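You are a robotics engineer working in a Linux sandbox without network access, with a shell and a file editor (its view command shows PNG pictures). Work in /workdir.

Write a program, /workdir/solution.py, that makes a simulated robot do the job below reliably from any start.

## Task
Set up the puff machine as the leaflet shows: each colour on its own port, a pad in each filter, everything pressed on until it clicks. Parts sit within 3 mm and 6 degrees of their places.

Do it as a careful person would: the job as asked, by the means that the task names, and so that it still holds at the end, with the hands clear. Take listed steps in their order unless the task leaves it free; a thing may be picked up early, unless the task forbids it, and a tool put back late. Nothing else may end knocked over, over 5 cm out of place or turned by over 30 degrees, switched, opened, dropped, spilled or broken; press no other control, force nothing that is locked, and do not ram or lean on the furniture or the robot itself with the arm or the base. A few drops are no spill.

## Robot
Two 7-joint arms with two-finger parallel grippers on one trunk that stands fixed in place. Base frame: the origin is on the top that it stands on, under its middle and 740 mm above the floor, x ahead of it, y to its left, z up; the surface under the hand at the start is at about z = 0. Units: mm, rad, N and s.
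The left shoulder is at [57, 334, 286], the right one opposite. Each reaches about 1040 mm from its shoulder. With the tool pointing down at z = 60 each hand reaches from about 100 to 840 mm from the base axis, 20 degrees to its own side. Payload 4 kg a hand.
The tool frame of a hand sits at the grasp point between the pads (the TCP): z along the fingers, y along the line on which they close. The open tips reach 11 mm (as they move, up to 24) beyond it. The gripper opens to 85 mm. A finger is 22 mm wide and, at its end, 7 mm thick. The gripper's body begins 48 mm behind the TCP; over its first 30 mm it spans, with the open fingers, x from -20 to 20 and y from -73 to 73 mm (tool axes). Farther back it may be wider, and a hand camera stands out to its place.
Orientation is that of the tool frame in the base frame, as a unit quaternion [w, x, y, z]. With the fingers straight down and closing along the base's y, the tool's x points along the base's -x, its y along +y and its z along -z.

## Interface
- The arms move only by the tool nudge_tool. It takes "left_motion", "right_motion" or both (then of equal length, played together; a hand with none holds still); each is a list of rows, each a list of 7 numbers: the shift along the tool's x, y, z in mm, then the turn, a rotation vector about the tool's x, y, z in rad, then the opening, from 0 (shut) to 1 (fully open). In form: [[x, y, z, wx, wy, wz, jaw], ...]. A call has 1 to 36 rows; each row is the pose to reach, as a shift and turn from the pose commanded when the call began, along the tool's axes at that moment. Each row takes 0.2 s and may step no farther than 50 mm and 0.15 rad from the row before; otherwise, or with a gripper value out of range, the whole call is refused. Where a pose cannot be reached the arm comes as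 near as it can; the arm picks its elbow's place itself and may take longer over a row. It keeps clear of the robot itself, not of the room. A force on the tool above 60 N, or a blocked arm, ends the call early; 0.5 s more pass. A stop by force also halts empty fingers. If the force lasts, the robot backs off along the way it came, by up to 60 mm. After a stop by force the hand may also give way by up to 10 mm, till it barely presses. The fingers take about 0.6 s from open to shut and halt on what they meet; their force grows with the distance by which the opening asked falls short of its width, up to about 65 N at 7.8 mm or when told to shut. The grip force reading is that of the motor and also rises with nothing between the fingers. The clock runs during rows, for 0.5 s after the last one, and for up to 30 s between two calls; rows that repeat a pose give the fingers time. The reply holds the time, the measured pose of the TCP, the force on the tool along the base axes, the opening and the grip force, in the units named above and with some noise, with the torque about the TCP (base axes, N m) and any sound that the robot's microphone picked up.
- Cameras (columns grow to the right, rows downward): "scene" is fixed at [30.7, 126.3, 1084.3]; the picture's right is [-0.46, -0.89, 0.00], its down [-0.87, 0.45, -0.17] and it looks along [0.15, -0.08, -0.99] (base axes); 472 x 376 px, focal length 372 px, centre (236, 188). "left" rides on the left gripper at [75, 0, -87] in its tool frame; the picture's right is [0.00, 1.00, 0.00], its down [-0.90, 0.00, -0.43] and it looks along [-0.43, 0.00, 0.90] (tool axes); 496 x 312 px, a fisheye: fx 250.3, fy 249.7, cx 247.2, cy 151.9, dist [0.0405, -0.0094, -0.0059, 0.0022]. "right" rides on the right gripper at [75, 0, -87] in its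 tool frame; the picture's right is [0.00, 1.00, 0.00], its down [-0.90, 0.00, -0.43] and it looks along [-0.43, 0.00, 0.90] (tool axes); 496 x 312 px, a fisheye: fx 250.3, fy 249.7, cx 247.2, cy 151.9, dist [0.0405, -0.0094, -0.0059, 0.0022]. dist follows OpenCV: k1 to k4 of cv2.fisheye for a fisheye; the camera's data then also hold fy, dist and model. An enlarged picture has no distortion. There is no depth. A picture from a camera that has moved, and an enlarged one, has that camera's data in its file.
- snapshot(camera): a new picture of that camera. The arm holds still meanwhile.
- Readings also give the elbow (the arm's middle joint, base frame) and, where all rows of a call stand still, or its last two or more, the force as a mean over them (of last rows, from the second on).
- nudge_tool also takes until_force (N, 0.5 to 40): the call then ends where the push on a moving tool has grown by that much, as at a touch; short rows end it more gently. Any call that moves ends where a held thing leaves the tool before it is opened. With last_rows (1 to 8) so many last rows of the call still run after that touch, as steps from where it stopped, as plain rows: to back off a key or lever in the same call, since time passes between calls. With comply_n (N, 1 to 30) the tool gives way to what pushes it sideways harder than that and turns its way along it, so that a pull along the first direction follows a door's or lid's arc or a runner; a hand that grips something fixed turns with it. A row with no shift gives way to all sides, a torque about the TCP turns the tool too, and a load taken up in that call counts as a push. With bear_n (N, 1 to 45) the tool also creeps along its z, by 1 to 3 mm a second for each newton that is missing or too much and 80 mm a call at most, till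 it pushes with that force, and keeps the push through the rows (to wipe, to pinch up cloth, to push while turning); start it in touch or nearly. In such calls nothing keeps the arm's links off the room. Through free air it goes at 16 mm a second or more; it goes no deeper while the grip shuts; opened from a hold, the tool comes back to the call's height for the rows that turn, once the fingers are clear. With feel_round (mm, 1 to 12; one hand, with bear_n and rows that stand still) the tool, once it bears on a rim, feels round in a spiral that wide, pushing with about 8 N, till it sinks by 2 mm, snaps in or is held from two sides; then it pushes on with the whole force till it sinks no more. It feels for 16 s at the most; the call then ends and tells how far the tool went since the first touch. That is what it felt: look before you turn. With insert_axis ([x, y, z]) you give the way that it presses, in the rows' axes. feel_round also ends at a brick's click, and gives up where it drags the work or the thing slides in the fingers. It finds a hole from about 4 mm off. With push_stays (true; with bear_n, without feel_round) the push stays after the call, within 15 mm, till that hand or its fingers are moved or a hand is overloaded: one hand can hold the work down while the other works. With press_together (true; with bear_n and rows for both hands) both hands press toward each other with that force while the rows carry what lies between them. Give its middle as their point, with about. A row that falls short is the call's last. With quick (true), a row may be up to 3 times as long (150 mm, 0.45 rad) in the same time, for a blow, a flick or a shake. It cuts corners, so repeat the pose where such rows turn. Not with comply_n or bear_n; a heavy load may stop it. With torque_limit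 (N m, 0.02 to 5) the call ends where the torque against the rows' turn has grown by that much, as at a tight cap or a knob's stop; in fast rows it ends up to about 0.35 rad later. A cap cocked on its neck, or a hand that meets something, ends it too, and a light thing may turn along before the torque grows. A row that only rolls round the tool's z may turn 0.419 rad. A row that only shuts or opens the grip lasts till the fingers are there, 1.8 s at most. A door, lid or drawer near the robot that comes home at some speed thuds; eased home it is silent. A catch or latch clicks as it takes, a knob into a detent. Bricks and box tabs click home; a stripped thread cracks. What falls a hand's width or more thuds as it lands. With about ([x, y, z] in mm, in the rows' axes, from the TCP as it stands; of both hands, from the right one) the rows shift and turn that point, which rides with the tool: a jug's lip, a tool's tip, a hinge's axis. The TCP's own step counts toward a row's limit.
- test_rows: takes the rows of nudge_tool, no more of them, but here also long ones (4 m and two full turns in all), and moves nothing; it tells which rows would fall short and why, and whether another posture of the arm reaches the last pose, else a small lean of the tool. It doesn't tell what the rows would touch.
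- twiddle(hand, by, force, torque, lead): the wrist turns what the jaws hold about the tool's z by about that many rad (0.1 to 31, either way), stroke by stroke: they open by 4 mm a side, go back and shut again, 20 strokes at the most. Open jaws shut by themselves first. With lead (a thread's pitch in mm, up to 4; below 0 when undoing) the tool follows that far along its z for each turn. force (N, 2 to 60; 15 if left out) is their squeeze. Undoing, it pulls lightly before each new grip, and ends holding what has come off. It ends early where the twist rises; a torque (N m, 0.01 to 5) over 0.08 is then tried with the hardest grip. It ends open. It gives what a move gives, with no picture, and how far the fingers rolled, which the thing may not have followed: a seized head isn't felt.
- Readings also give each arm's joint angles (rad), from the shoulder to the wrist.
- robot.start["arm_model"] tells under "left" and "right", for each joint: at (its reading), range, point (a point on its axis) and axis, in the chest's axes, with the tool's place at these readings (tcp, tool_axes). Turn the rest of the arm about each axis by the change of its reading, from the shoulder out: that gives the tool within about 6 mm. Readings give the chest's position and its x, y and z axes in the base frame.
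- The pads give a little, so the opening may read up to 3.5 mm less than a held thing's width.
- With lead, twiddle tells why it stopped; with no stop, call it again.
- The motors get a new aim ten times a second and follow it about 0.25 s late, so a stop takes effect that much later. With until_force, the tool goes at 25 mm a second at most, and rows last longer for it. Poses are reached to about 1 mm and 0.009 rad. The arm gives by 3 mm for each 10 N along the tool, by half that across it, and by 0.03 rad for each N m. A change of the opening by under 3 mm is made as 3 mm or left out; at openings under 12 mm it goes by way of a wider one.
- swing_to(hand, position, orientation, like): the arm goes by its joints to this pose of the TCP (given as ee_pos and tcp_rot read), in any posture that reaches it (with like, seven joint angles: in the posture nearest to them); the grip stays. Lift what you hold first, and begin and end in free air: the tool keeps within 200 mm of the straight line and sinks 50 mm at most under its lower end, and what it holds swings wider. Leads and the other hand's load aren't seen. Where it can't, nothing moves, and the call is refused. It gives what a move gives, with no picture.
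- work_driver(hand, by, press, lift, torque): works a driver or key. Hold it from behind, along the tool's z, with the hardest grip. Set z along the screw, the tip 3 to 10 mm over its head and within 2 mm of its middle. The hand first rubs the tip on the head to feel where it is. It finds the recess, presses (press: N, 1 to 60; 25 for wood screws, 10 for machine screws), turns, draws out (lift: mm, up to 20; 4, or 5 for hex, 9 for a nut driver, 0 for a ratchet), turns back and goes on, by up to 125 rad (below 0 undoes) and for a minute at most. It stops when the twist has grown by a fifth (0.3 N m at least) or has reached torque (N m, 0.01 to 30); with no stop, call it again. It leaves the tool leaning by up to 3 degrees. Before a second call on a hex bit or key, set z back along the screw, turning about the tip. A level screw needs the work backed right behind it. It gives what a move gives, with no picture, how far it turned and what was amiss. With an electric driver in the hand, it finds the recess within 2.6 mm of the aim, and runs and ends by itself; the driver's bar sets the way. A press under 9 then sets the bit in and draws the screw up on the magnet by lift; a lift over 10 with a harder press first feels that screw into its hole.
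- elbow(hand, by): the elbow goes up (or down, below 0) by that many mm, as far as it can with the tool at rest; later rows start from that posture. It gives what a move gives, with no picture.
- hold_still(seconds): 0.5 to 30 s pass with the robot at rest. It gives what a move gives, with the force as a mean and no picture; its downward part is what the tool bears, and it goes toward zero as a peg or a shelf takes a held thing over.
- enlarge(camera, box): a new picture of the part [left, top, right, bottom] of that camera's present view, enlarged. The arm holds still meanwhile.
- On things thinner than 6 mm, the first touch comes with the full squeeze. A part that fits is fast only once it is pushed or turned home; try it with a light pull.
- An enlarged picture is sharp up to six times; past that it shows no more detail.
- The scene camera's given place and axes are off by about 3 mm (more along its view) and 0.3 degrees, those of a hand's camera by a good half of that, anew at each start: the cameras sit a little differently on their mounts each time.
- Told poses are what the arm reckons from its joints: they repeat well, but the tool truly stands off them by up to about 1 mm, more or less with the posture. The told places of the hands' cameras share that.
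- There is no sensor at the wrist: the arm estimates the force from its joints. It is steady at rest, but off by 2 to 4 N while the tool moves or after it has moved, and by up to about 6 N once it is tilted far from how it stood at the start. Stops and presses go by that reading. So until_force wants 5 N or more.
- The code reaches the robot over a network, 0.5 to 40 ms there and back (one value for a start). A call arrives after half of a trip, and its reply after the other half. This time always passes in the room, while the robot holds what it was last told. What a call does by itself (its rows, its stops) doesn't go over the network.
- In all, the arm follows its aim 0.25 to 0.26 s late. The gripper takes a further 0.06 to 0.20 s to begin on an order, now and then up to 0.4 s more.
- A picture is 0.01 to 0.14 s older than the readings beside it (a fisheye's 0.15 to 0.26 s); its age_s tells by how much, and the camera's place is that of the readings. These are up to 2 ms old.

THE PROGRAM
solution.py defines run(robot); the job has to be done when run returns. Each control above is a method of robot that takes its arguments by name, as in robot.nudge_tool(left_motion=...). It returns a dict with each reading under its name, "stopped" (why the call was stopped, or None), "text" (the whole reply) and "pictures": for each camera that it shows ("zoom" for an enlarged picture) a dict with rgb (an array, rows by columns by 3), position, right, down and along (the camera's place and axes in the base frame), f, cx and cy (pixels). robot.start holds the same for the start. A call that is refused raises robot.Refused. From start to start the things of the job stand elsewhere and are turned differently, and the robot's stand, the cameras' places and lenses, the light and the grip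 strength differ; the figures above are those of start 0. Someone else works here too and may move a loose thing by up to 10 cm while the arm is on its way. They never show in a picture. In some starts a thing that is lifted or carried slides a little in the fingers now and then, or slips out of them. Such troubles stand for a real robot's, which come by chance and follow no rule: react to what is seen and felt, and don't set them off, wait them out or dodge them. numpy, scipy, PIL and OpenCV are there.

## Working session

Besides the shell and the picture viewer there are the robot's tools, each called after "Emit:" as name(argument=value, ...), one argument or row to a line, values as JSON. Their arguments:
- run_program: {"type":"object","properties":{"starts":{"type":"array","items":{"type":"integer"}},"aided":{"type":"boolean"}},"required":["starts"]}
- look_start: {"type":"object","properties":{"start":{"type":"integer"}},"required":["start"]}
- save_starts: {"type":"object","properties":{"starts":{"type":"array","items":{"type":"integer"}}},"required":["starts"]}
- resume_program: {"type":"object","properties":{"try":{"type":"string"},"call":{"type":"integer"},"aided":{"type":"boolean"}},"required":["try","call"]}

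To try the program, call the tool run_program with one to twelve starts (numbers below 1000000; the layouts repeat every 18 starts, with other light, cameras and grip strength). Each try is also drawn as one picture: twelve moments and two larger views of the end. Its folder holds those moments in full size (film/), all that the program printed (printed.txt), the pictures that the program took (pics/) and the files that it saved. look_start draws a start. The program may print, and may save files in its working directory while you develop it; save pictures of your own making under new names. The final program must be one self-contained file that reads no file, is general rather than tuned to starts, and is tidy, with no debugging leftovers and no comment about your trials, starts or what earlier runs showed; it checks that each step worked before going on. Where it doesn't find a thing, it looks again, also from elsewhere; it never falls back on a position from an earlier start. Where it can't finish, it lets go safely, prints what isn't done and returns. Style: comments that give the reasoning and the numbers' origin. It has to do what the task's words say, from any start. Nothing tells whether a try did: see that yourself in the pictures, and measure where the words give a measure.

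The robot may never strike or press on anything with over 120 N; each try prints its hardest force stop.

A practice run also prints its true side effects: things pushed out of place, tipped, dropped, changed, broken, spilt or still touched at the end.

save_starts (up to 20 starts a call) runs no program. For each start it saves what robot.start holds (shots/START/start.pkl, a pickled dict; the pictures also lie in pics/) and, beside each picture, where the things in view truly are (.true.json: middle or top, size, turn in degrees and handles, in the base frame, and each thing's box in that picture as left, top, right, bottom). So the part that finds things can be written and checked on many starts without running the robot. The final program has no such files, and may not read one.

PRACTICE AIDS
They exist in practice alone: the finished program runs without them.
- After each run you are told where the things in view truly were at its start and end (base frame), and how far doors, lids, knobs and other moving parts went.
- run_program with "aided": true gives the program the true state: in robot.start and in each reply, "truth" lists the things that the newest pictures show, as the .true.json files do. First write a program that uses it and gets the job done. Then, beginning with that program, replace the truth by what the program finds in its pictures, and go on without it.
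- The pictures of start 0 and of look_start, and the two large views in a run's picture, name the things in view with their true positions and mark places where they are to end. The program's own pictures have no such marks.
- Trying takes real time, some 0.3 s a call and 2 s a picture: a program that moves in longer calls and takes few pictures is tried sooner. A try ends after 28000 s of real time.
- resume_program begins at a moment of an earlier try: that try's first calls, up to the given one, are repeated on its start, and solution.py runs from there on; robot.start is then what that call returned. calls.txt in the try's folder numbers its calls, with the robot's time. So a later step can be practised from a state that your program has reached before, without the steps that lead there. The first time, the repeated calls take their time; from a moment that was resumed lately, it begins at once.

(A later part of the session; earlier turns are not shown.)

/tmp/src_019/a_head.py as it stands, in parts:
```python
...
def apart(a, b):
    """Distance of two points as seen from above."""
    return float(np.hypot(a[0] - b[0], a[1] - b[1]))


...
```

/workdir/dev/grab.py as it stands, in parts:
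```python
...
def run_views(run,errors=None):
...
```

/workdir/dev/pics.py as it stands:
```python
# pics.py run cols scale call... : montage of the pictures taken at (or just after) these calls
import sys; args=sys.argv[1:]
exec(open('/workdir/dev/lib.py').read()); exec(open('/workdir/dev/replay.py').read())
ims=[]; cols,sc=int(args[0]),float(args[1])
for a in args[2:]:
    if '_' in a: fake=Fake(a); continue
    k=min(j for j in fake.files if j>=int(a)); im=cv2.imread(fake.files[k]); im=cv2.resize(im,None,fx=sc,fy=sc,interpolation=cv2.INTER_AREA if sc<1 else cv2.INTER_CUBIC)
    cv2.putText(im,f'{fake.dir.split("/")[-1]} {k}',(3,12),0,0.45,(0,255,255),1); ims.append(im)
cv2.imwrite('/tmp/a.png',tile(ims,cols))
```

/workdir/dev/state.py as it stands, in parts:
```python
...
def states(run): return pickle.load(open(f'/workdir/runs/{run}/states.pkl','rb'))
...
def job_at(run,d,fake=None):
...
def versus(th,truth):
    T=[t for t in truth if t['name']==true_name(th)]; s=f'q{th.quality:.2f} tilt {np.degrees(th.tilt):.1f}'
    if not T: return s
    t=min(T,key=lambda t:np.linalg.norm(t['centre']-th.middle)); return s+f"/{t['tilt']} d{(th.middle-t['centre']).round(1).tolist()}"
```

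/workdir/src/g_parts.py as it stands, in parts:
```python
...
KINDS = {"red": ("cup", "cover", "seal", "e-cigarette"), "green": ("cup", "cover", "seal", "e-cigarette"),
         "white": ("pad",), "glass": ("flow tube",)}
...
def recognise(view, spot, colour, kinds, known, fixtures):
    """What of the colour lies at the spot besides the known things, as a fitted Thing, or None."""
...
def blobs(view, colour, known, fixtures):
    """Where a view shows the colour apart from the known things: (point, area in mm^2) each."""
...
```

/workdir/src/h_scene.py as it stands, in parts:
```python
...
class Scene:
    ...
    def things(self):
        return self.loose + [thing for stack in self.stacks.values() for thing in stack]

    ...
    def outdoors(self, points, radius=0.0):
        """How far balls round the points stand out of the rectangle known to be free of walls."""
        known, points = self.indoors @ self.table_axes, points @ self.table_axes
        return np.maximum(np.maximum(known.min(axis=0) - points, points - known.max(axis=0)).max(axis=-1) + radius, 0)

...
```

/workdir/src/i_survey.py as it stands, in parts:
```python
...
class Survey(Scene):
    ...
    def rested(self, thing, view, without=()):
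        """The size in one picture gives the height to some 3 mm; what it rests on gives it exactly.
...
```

Emit:
run_program(
  starts=[0,4,7,9],
  aided=true,
)

```text
start 0: the program ran to its end; ended at 1313 s after 782 calls; force stops 0; side effects: none; picture: runs/021_start0/film.png
truly, at the start (base frame, mm): filter pad middle [234.0, 426.0, 7.0], turned 8.0 degrees; filter pad middle [345.0, -349.0, 7.0], turned 5.0 degrees; green filter cup middle [369.0, 257.0, 15.0], turned 35.0 degrees; green filter cover middle [146.0, -19.0, 15.0], turned -99.0 degrees; green seal middle [419.0, -344.0, 10.0], turned 125.0 degrees; green e-cigarette middle [336.0, 433.0, 56.0], turned -87.0 degrees; red filter cup middle [214.0, -291.0, 15.0], turned 24.0 degrees; red filter cover middle [155.0, 64.0, 15.0], turned -119.0 degrees; red seal middle [396.0, 390.0, 9.0], turned -121.0 degrees; red e-cigarette middle [407.0, -179.0, 56.0], turned -94.0 degrees; flow tube middle [404.0, -223.0, 58.0], turned -94.0 degrees; puff machine leaflet middle [631.0, 219.0, 133.0], turned -86.0 degrees; parts block middle [410.0, -134.0, 12.0], turned -94.0 degrees; parts block middle [338.0, 388.0, 12.0], turned -87.0 degrees
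truly, at the end (base frame, mm): green filter cup middle [315.0, 178.0, 59.0], turned 35.0 degrees; green filter cover middle [315.0, 178.0, 83.0], turned -82.0 degrees; green seal middle [315.0, 178.0, 101.0], turned -171.0 degrees; green e-cigarette middle [315.0, 178.0, 151.0], turned -85.0 degrees; red filter cup middle [315.0, 92.0, 59.0], turned -136.0 degrees; red filter cover middle [315.0, 92.0, 83.0], turned -120.0 degrees; red seal middle [315.0, 92.0, 101.0], turned 51.0 degrees; red e-cigarette middle [315.0, 92.0, 151.0], turned -22.0 degrees; flow tube middle [315.0, 16.0, 90.0], turned 133.0 degrees
Trying again: 1 test drop.
[137..144] search ('cup', 'red')
[154] set down red cup at [ 575. -200.   26.]
Trying again: 2 test drop.
[265..386] search ('pad', 'white')
Trying again: the pad is not to be seen.
[386..395] search ('pad', 'white')
Trying again: 3 test drop.
[459..472] search ('cover', 'green')
[482] set down green cover at [ 575. -200.   28.]
Trying again: 4 test drop.
[566..573] search ('seal', 'green')
Trying again: 5 test drop.
[626..633] search ('e-cigarette', 'red')
Trying again: 6 test drop.
[682..689] search ('e-cigarette', 'green')
Trying again: 7 test drop.
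[737..754] search ('flow tube', 'glass')
cpu 174 snaps 9 swings 35

start 4: the program ran to its end; ended at 1180 s after 731 calls; force stops 0; side effects: none; picture: runs/021_start4/film.png
truly, at the start (base frame, mm): filter pad middle [139.0, 274.0, 7.0], turned 132.0 degrees; filter pad middle [260.0, -237.0, 7.0], turned -122.0 degrees; green filter cup middle [354.0, 247.0, 16.0], turned -166.0 degrees; green filter cover middle [169.0, 188.0, 15.0], turned -83.0 degrees; green seal middle [346.0, -362.0, 10.0], turned 12.0 degrees; green e-cigarette middle [330.0, 412.0, 56.0], turned -76.0 degrees; red filter cup middle [267.0, -324.0, 15.0], turned 41.0 degrees; red filter cover middle [459.0, 129.0, 15.0], turned -40.0 degrees; red seal middle [195.0, 375.0, 9.0], turned -68.0 degrees; red e-cigarette middle [482.0, -102.0, 56.0], turned -69.0 degrees; flow tube middle [497.0, -145.0, 58.0], turned -69.0 degrees; parts block middle [466.0, -60.0, 12.0], turned -69.0 degrees; puff machine leaflet middle [653.0, 85.0, 133.0], turned -87.0 degrees; parts block middle [341.0, 368.0, 12.0], turned -76.0 degrees
truly, at the end (base frame, mm): green filter cup middle [315.0, 178.0, 59.0], turned -168.0 degrees; green filter cover middle [315.0, 178.0, 83.0], turned 67.0 degrees; green seal middle [315.0, 178.0, 101.0], turned -120.0 degrees; green e-cigarette middle [315.0, 178.0, 152.0], turned -94.0 degrees; red filter cup middle [315.0, 92.0, 59.0], turned 21.0 degrees; red filter cover middle [315.0, 92.0, 83.0], turned 11.0 degrees; red seal middle [315.0, 92.0, 101.0], turned -125.0 degrees; red e-cigarette middle [315.0, 92.0, 151.0], turned -77.0 degrees; flow tube middle [315.0, 16.0, 91.0], turned -135.0 degrees
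Trying again: 1 test drop.
[140..147] search ('cup', 'red')
Trying again: 2 test drop.
[192..199] search ('cup', 'green')
Trying again: 3 test drop.
[262..269] search ('pad', 'white')
Trying again: 4 test drop.
[305..315] search ('cover', 'red')
Trying again: 5 test drop.
[358..373] search ('cover', 'green')
[387] set down green cover at [ 325. -175.   27.]
Trying again: the green cover is no longer where it was.
[412] set down green cover at [ 325. -175.   27.]
[461] set down red seal at [ 326. -175.   10.]
Trying again: 6 test drop.
[482..489] search ('seal', 'red')
Trying again: 7 test drop.
[539..546] search ('seal', 'green')
Trying again: 8 test drop.
[593..600] search ('e-cigarette', 'red')
Trying again: 9 test drop.
[642..649] search ('e-cigarette', 'green')
Trying again: 10 test drop.
[684..701] search ('flow tube', 'glass')
cpu 183 snaps 9 swings 28

start 7: the program crashed; ended at 568 s after 329 calls; force stops 0; side effects: pr red cover is still touched; picture: runs/021_start7/film.png
truly, at the start (base frame, mm): filter pad middle [229.0, 361.0, 7.0], turned -77.0 degrees; filter pad middle [128.0, -36.0, 7.0], turned 71.0 degrees; green filter cup middle [196.0, 132.0, 15.0], turned 153.0 degrees; green filter cover middle [430.0, 24.0, 15.0], turned -15.0 degrees; green seal middle [216.0, -114.0, 10.0], turned -123.0 degrees; green e-cigarette middle [480.0, 328.0, 56.0], turned -109.0 degrees; red filter cup middle [488.0, -163.0, 15.0], turned 41.0 degrees; red filter cover middle [428.0, 107.0, 15.0], turned -121.0 degrees; red seal middle [168.0, 57.0, 9.0], turned 17.0 degrees; red e-cigarette middle [424.0, -190.0, 56.0], turned -94.0 degrees; flow tube middle [420.0, -235.0, 58.0], turned -94.0 degrees; parts block middle [427.0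, -145.0, 12.0], turned -94.0 degrees; parts block middle [466.0, 286.0, 12.0], turned -109.0 degrees; puff machine leaflet middle [665.0, 58.0, 133.0], turned -89.0 degrees
truly, at the end (base frame, mm): filter pad middle [315.0, 79.0, 75.0], turned -70.0 degrees; filter pad middle [316.0, -8.0, 75.0], turned 121.0 degrees; green filter cup middle [315.0, 78.0, 59.0], turned -142.0 degrees; green filter cover middle [430.0, 24.0, 15.0], turned -15.0 degrees; green seal middle [216.0, -114.0, 10.0], turned -123.0 degrees; green e-cigarette middle [480.0, 328.0, 56.0], turned -109.0 degrees; red filter cup middle [315.0, -8.0, 59.0], turned 100.0 degrees; red filter cover middle [429.0, 108.0, 100.0], turned -121.0 degrees; red seal middle [168.0, 60.0, 10.0], turned 24.0 degrees; red e-cigarette middle [424.0, -190.0, 56.0], turned -94.0 degrees; flow tube middle [420.0, -235.0, 58.0], turned -94.0 degrees; parts block middle [466.0, 286.0, 12.0], turned -109.0 degrees; puff machine leaflet middle [665.0, 58.0, 133.0], turned -89.0 degrees; parts block middle [427.0, -145.0, 12.0], turned -94.0 degrees
Trying again: 1 test drop.
[136..153] search ('cup', 'red')
[166] set down red cup at [ 575. -300.   26.]
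Trying again: 2 test drop.
[216..223] search ('cup', 'green')
Trying again: 3 test drop.
[289..296] search ('pad', 'white')
solution.py:2318: RuntimeWarning: invalid value encountered in arccos
  def lean(axes): return round(np.degrees(np.arccos(-axes[2,2])))
cpu 105 snaps 2 swings 21
Traceback (most recent call last):
  File "solution.py", line 2371, in run
    try: work(job)
         ~~~~^^^^^
  File "solution.py", line 2276, in work
    job.assemble()
    ~~~~~~~~~~~~^^
  File "solution.py", line 2252, in assemble
    self.attempt(*steps[0])
    ~~~~~~~~~~~~^^^^^^^^^^^
  File "solution.py", line 2354, in g
    try: return f(*a,**k)
                ~^^^^^^^^
  File "solution.py", line 2315, in g
    k0=len(rec.log); r=f(*a,**k); after(r,k0,*a); return r
                       ~^^^^^^^^
  File "solution.py", line 2204, in attempt
    hand = self.take(thing, stance, port)
  File "solution.py", line 2387, in take2
    h=take(th,st,port); key=(th.kind,port)
  File "solution.py", line 2315, in g
    k0=len(rec.log); r=f(*a,**k); after(r,k0,*a); return r
                                  ~~~~~^^^^^^^^^
  File "solution.py", line 2320, in <lambda>
    wrap('take',lambda h,k0,*a: print(f'  [{k0}] took {h.load} {h.side} slant {slant(h.load)} lean {lean(h.pose[1])} gap {h.gap} open {a[1].opening:.0f} cost {a[1].cost:.1f} foot {h.load.foot.round(1)}',file=LOG))
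                                                                                                    ~~~~^^^^^^^^^^^
  File "solution.py", line 2318, in lean
    def lean(axes): return round(np.degrees(np.arccos(-axes[2,2])))
                           ~~~~~^^^^^^^^^^^^^^^^^^^^^^^^^^^^^^^^^^^
ValueError: cannot convert float NaN to integer

start 9: the program ran to its end; ended at 1353 s after 765 calls; force stops 0; side effects: none; picture: runs/021_start9/film.png
truly, at the start (base frame, mm): filter pad middle [172.0, 318.0, 7.0], turned -110.0 degrees; filter pad middle [478.0, -293.0, 7.0], turned 164.0 degrees; green filter cup middle [267.0, 276.0, 15.0], turned -164.0 degrees; green filter cover middle [167.0, -163.0, 15.0], turned 8.0 degrees; green seal middle [193.0, -314.0, 10.0], turned -12.0 degrees; green e-cigarette middle [382.0, 299.0, 56.0], turned -91.0 degrees; red filter cup middle [158.0, 58.0, 15.0], turned -159.0 degrees; red filter cover middle [266.0, 184.0, 15.0], turned -2.0 degrees; red seal middle [183.0, 213.0, 9.0], turned -27.0 degrees; red e-cigarette middle [302.0, -342.0, 56.0], turned -97.0 degrees; flow tube middle [297.0, -387.0, 58.0], turned -97.0 degrees; puff machine leaflet middle [552.0, 72.0, 133.0], turned -98.0 degrees; parts block middle [380.0, 254.0, 12.0], turned -91.0 degrees; parts block middle [308.0, -298.0, 12.0], turned -97.0 degrees
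truly, at the end (base frame, mm): green filter cup middle [315.0, 78.0, 59.0], turned -169.0 degrees; green filter cover middle [315.0, 78.0, 83.0], turned 14.0 degrees; green seal middle [315.0, 78.0, 101.0], turned 45.0 degrees; green e-cigarette middle [315.0, 78.0, 152.0], turned -140.0 degrees; red filter cup middle [315.0, -8.0, 59.0], turned -159.0 degrees; red filter cover middle [315.0, -8.0, 83.0], turned -55.0 degrees; red seal middle [315.0, -8.0, 101.0], turned 102.0 degrees; red e-cigarette middle [347.0, -360.0, 21.0], turned -125.0 degrees; flow tube middle [344.0, -84.0, 88.0], turned -107.0 degrees; parts block middle [308.0, -298.0, 12.0], turned -97.0 degrees; puff machine leaflet middle [552.0, 72.0, 133.0], turned -98.0 degrees; parts block middle [380.0, 253.0, 12.0], turned -91.0 degrees
Trying again: 1 test drop.
[235..242] search ('cover', 'red')
[252] set down red cover at [ 475. -275.   27.]
Trying again: 2 test drop.
[300..308] search ('cover', 'green')
[384] set down green seal at [ 475. -275.   10.]
Trying again: 3 test drop.
[435..521] search ('e-cigarette', 'red')
Trying again: the red e-cigarette is not to be seen.
[521..599] search ('e-cigarette', 'red')
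Trying again: the red e-cigarette is not to be seen.
[599..677] search ('e-cigarette', 'red')
Trying again: the red e-cigarette is not to be seen.
Trying again: 4 test drop.
[689..696] search ('e-cigarette', 'green')
Trying again: 5 test drop.
[746..751] search ('flow tube', 'glass')
Trying again: no hand has room to take the flow tube.
Trying again: no hand has room to take the flow tube.
Trying again: no hand has room to take the flow tube.
ABORTED no hand has room to take the flow tube
cpu 210 snaps 7 swings 46
```

```bash
cd /workdir; sed -i 's/np.arccos(-axes\[2,2\])/np.arccos(min(-axes[2,2],1))/' dev/x_run.py; grep -n "DROP" runs/021_start0/trace.txt runs/021_start9/trace.txt | cut -c1-120; python dev/pics.py 4 0.6 021_start9 436 440 444 448 748 751 756 760 021_start0 266 269 272 276
```

```text
runs/021_start0/trace.txt:16:[134] DROP red cup [ 215. -290.  100.]
runs/021_start0/trace.txt:52:[263] DROP pad [307. 151. 169.]
runs/021_start0/trace.txt:76:[457] DROP green cover [330. 154. 178.]
runs/021_start0/trace.txt:101:[563] DROP green seal [ 427. -363.   94.]
runs/021_start0/trace.txt:114:[624] DROP red e-cigarette [ 408. -177.  141.]
runs/021_start0/trace.txt:129:[680] DROP green e-cigarette [336. 435. 141.]
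runs/021_start0/trace.txt:144:[735] DROP flow tube [ 405. -223.  144.]
runs/021_start9/trace.txt:50:[232] DROP red cover [265. 183.  99.]
runs/021_start9/trace.txt:66:[297] DROP green cover [ 168. -164.  100.]
runs/021_start9/trace.txt:99:[433] DROP red e-cigarette [ 303. -343.  142.]
runs/021_start9/trace.txt:106:[687] DROP green e-cigarette [384. 297. 141.]
runs/021_start9/trace.txt:122:[744] DROP flow tube [345. -85. 139.]
```

View /tmp/a.png

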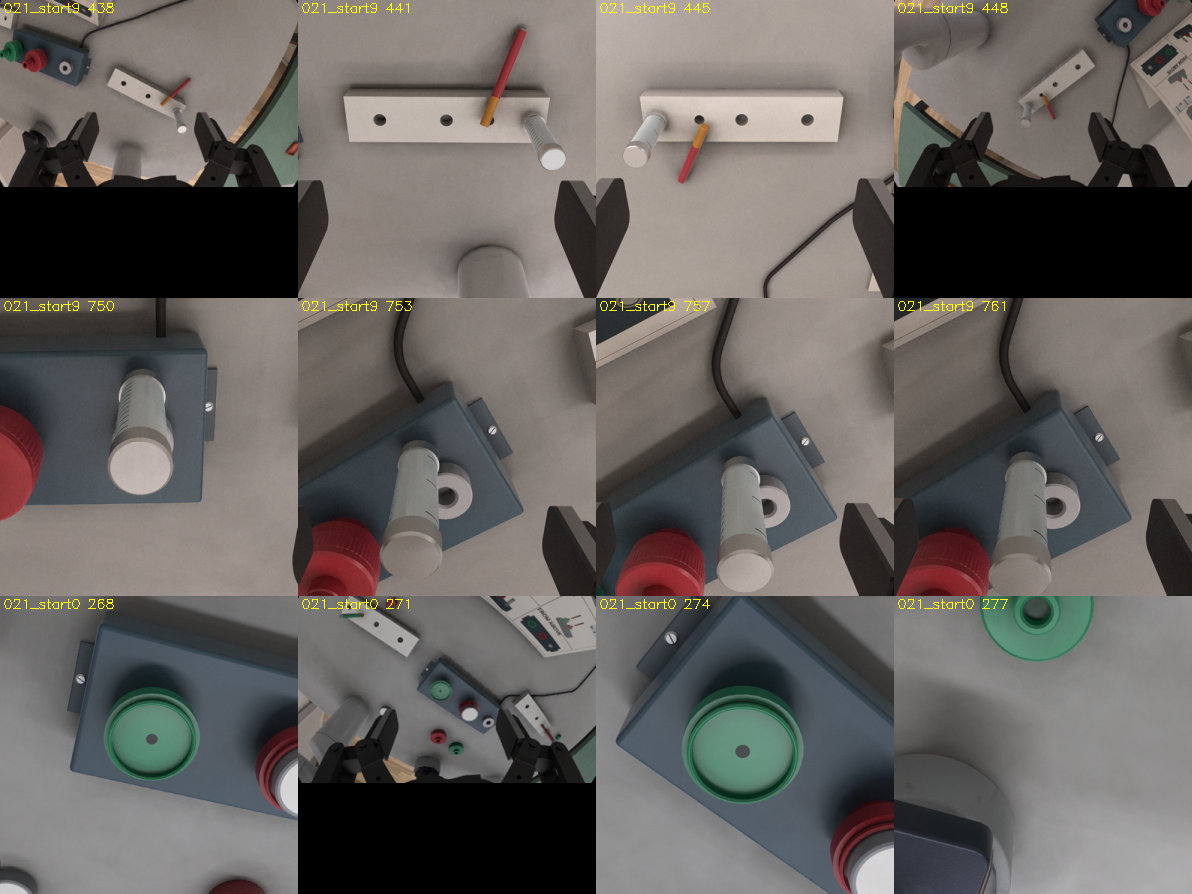

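```bash
cd /workdir && cat > /tmp/q.py <<'E'
exec(open('/workdir/dev/state.py').read())
run='021_start9'
V,fake=run_views(run); S=states(run)
d=[d for d in S if d['name']=='search' and d['k']==435][0]; job=job_at(run,d)
for k,v in V.items():
    if 435<k<470:
        B=[(p[:2].round().astype(int).tolist(),int(a)) for p,a in blobs(v,'red',job.things(),job.fixtures) if job.outdoors(p)<200]
        print(k,'F' if v.fisheye is not None else 'Z',B)
        if v.fisheye is None:
          for p,a in blobs(v,'red',job.things(),job.fixtures):
            if apart(p,(347,-360))<60:
                th=recognise(v,p,'red',KINDS['red'],job.things(),job.fixtures); print('   ',th,th and versus(th,v.truth))
                if th: r=job.rested(th,v); print('   rested',versus(r,v.truth))
for d in S:
    if d['k']>746 and d['name'] in('measure','attempt'):
        job=job_at(run,d); t=[t for t in job.loose if t.kind=='flow tube']; print(d['name'],d['k'],[(x.middle,x.axis,x.quality) for x in t])
E
python /tmp/q.py
```

```text
438 F [([357, -368], 917)]
441 Z [([358, -368], 857)]
    None None
445 Z [([362, -369], 518)]
    red e-cigarette q0.48 tilt 90.3/109 d[23.2, -13.2, -16.2]
   rested q0.48 tilt 90.0/109 d[23.3, -13.3, -16.3]
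448 F [([361, -370], 580)]
451 Z [([359, -368], 612)]
    None None
454 Z [([358, -367], 732)]
    None None
457 F [([358, -367], 936)]
460 F []
466 Z []
469 Z []
measure 754 [(array([326.54, -80.71,  15.95]), array([-0.  , -0.99,  0.15]), 0.8103285698590547)]
attempt 755 [(array([344.2 , -76.09,  19.62]), array([-0.13, -0.95,  0.27]), 0.5591969388553181)]
measure 758 [(array([344.2 , -76.09,  19.62]), array([-0.13, -0.95,  0.27]), 0.5591969388553181)]
attempt 759 [(array([334.23, -82.92,  10.88]), array([-0.09, -1.  , -0.  ]), 0.6373341057181132)]
measure 762 [(array([334.23, -82.92,  10.88]), array([-0.09, -1.  , -0.  ]), 0.6373341057181132)]
attempt 763 [(array([331.75, -84.13,  10.89]), array([-0., -1., -0.]), 0.7075558478921185)]
measure 766 [(array([331.75, -84.13,  10.89]), array([-0., -1., -0.]), 0.7075558478921185)]
```

```bash
cd /workdir && grep -h "took.*\(e-cig\|flow\)" runs/021_start{0,4,9}/trace.txt | cut -c1-130; grep -h "seen.*\(e-cig\|flow\)" runs/021_start{0,4,9}/trace.txt | grep -v "/0 " | cut -c1-130; grep -n "IN_BLOCK\|slender" src/*.py | cut -c1-170
```

```text
  [611] took red e-cigarette right slant 0.2 lean 1 gap 9.5 open 25 cost 1.0 foot [-0.4  0.  94.5]
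  [633] took red e-cigarette right slant 0.4 lean 4 gap 9.5 open 25 cost 0.8 foot [-0.7  0.  94.5]
  [661] took green e-cigarette left slant -15.2 lean 16 gap 9.5 open 25 cost 1.5 foot [17.9  0.  95. ]
  [689] took green e-cigarette left slant -15.0 lean 15 gap 9.5 open 25 cost 1.3 foot [17.2  0.  96. ]
  [724] took flow tube right slant 0.3 lean 0 gap 21.6 open 38 cost 1.3 foot [-0.4  0.  98.4]
  [754] took flow tube right slant -60.3 lean 30 gap 21.6 open 38 cost 20.1 foot [74.3  0.  61.2]
  [581] took red e-cigarette right slant 0.0 lean 0 gap 9.5 open 25 cost 0.8 foot [-0.2  0.  94.8]
  [600] took red e-cigarette right slant 0.1 lean 1 gap 9.5 open 25 cost 0.9 foot [-1.1  0.  95.2]
  [628] took green e-cigarette left slant -14.9 lean 15 gap 9.5 open 25 cost 1.5 foot [17.5  0.  95.3]
  [649] took green e-cigarette left slant -15.0 lean 15 gap 9.5 open 25 cost 1.3 foot [17.8  0.  94.7]
  [672] took flow tube left slant -0.1 lean 1 gap 21.6 open 38 cost 1.2 foot [ 0.6  0.  98.7]
  [701] took flow tube left slant -0.1 lean 0 gap 21.3 open 38 cost 1.1 foot [-0.1  0.  98.5]
  [423] took red e-cigarette right slant -14.8 lean 15 gap 9.6 open 25 cost 1.5 foot [17.3  0.  94.4]
  [677] took green e-cigarette left slant -0.1 lean 1 gap 9.6 open 25 cost 1.1 foot [ 0.2  0.  94.4]
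  [696] took green e-cigarette left slant 0.2 lean 0 gap 9.6 open 25 cost 1.1 foot [-0.4  0.  94.3]
  [724] took flow tube right slant -14.7 lean 14 gap 22.0 open 38 cost 1.9 foot [17.8  0.  99.3]
  [637] seen red e-cigarette q0.81 tilt 4/4 d[-0.2, 0.5, -0.0]
  [758] seen flow tube q0.68 tilt 90/90 d[-0.3, -0.2, -0.1]
  [653] seen green e-cigarette q0.80 tilt 1/1 d[-1.0, -0.1, -0.0]
  [700] seen green e-cigarette q0.80 tilt 0/1 d[0.8, -1.0, -0.0]
src/g_parts.py:186:    tilts, and a slender part's sides match wherever along them it lies."""
src/g_parts.py:188:        if thing.kind in IN_BLOCK:
src/g_parts.py:219:IN_BLOCK = {"e-cigarette": 4.0, "flow tube": 12.0}      # the foot's height when it stands in a block
src/g_parts.py:270:            bottom = IN_BLOCK[kind] if tilt == 0 and kind in IN_BLOCK else floor
src/i_survey.py:139:        return thing.kind in IN_BLOCK and thing.tilt < 0.1 and thing.bottom < 24 and any(
src/i_survey.py:150:            return fit(thing.turned(EZ).lowered(IN_BLOCK[thing.kind], view), view, blockers,
src/i_survey.py:152:        slender = thing.kind in IN_BLOCK        # one picture hardly tells its slope toward the camera
src/i_survey.py:162:            if not slender and (thing.bottom - floor > 15 or (floor - thing.bottom > 15 and floor > 0)):
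src/i_survey.py:170:            if abs(leaning.axis[2]) < 0.25 or slender:
src/i_survey.py:202:            for kind in set(self.missing(colour)) & set(IN_BLOCK):
src/i_survey.py:204:                tried = [fit(Thing(kind, colour, hole + IN_BLOCK[kind] * EZ), view, blockers, (4, 2.5, 1.5, 1, 0.8),
src/i_survey.py:289:        blocks = [block for block in self.fixtures if block.kind == "block" and kind in IN_BLOCK]
src/j_grips.py:47:    slants = range(-60, 1, 15) if kind in IN_BLOCK else range(-90, 91, 15)
src/j_grips.py:87:    if kind not in IN_BLOCK:
src/k_job.py:259:                self.press(hand, rest, home - 4, steer=0.8 * (kind in IN_BLOCK))
src/k_job.py:260:            if hand.snapped and kind in IN_BLOCK:
```

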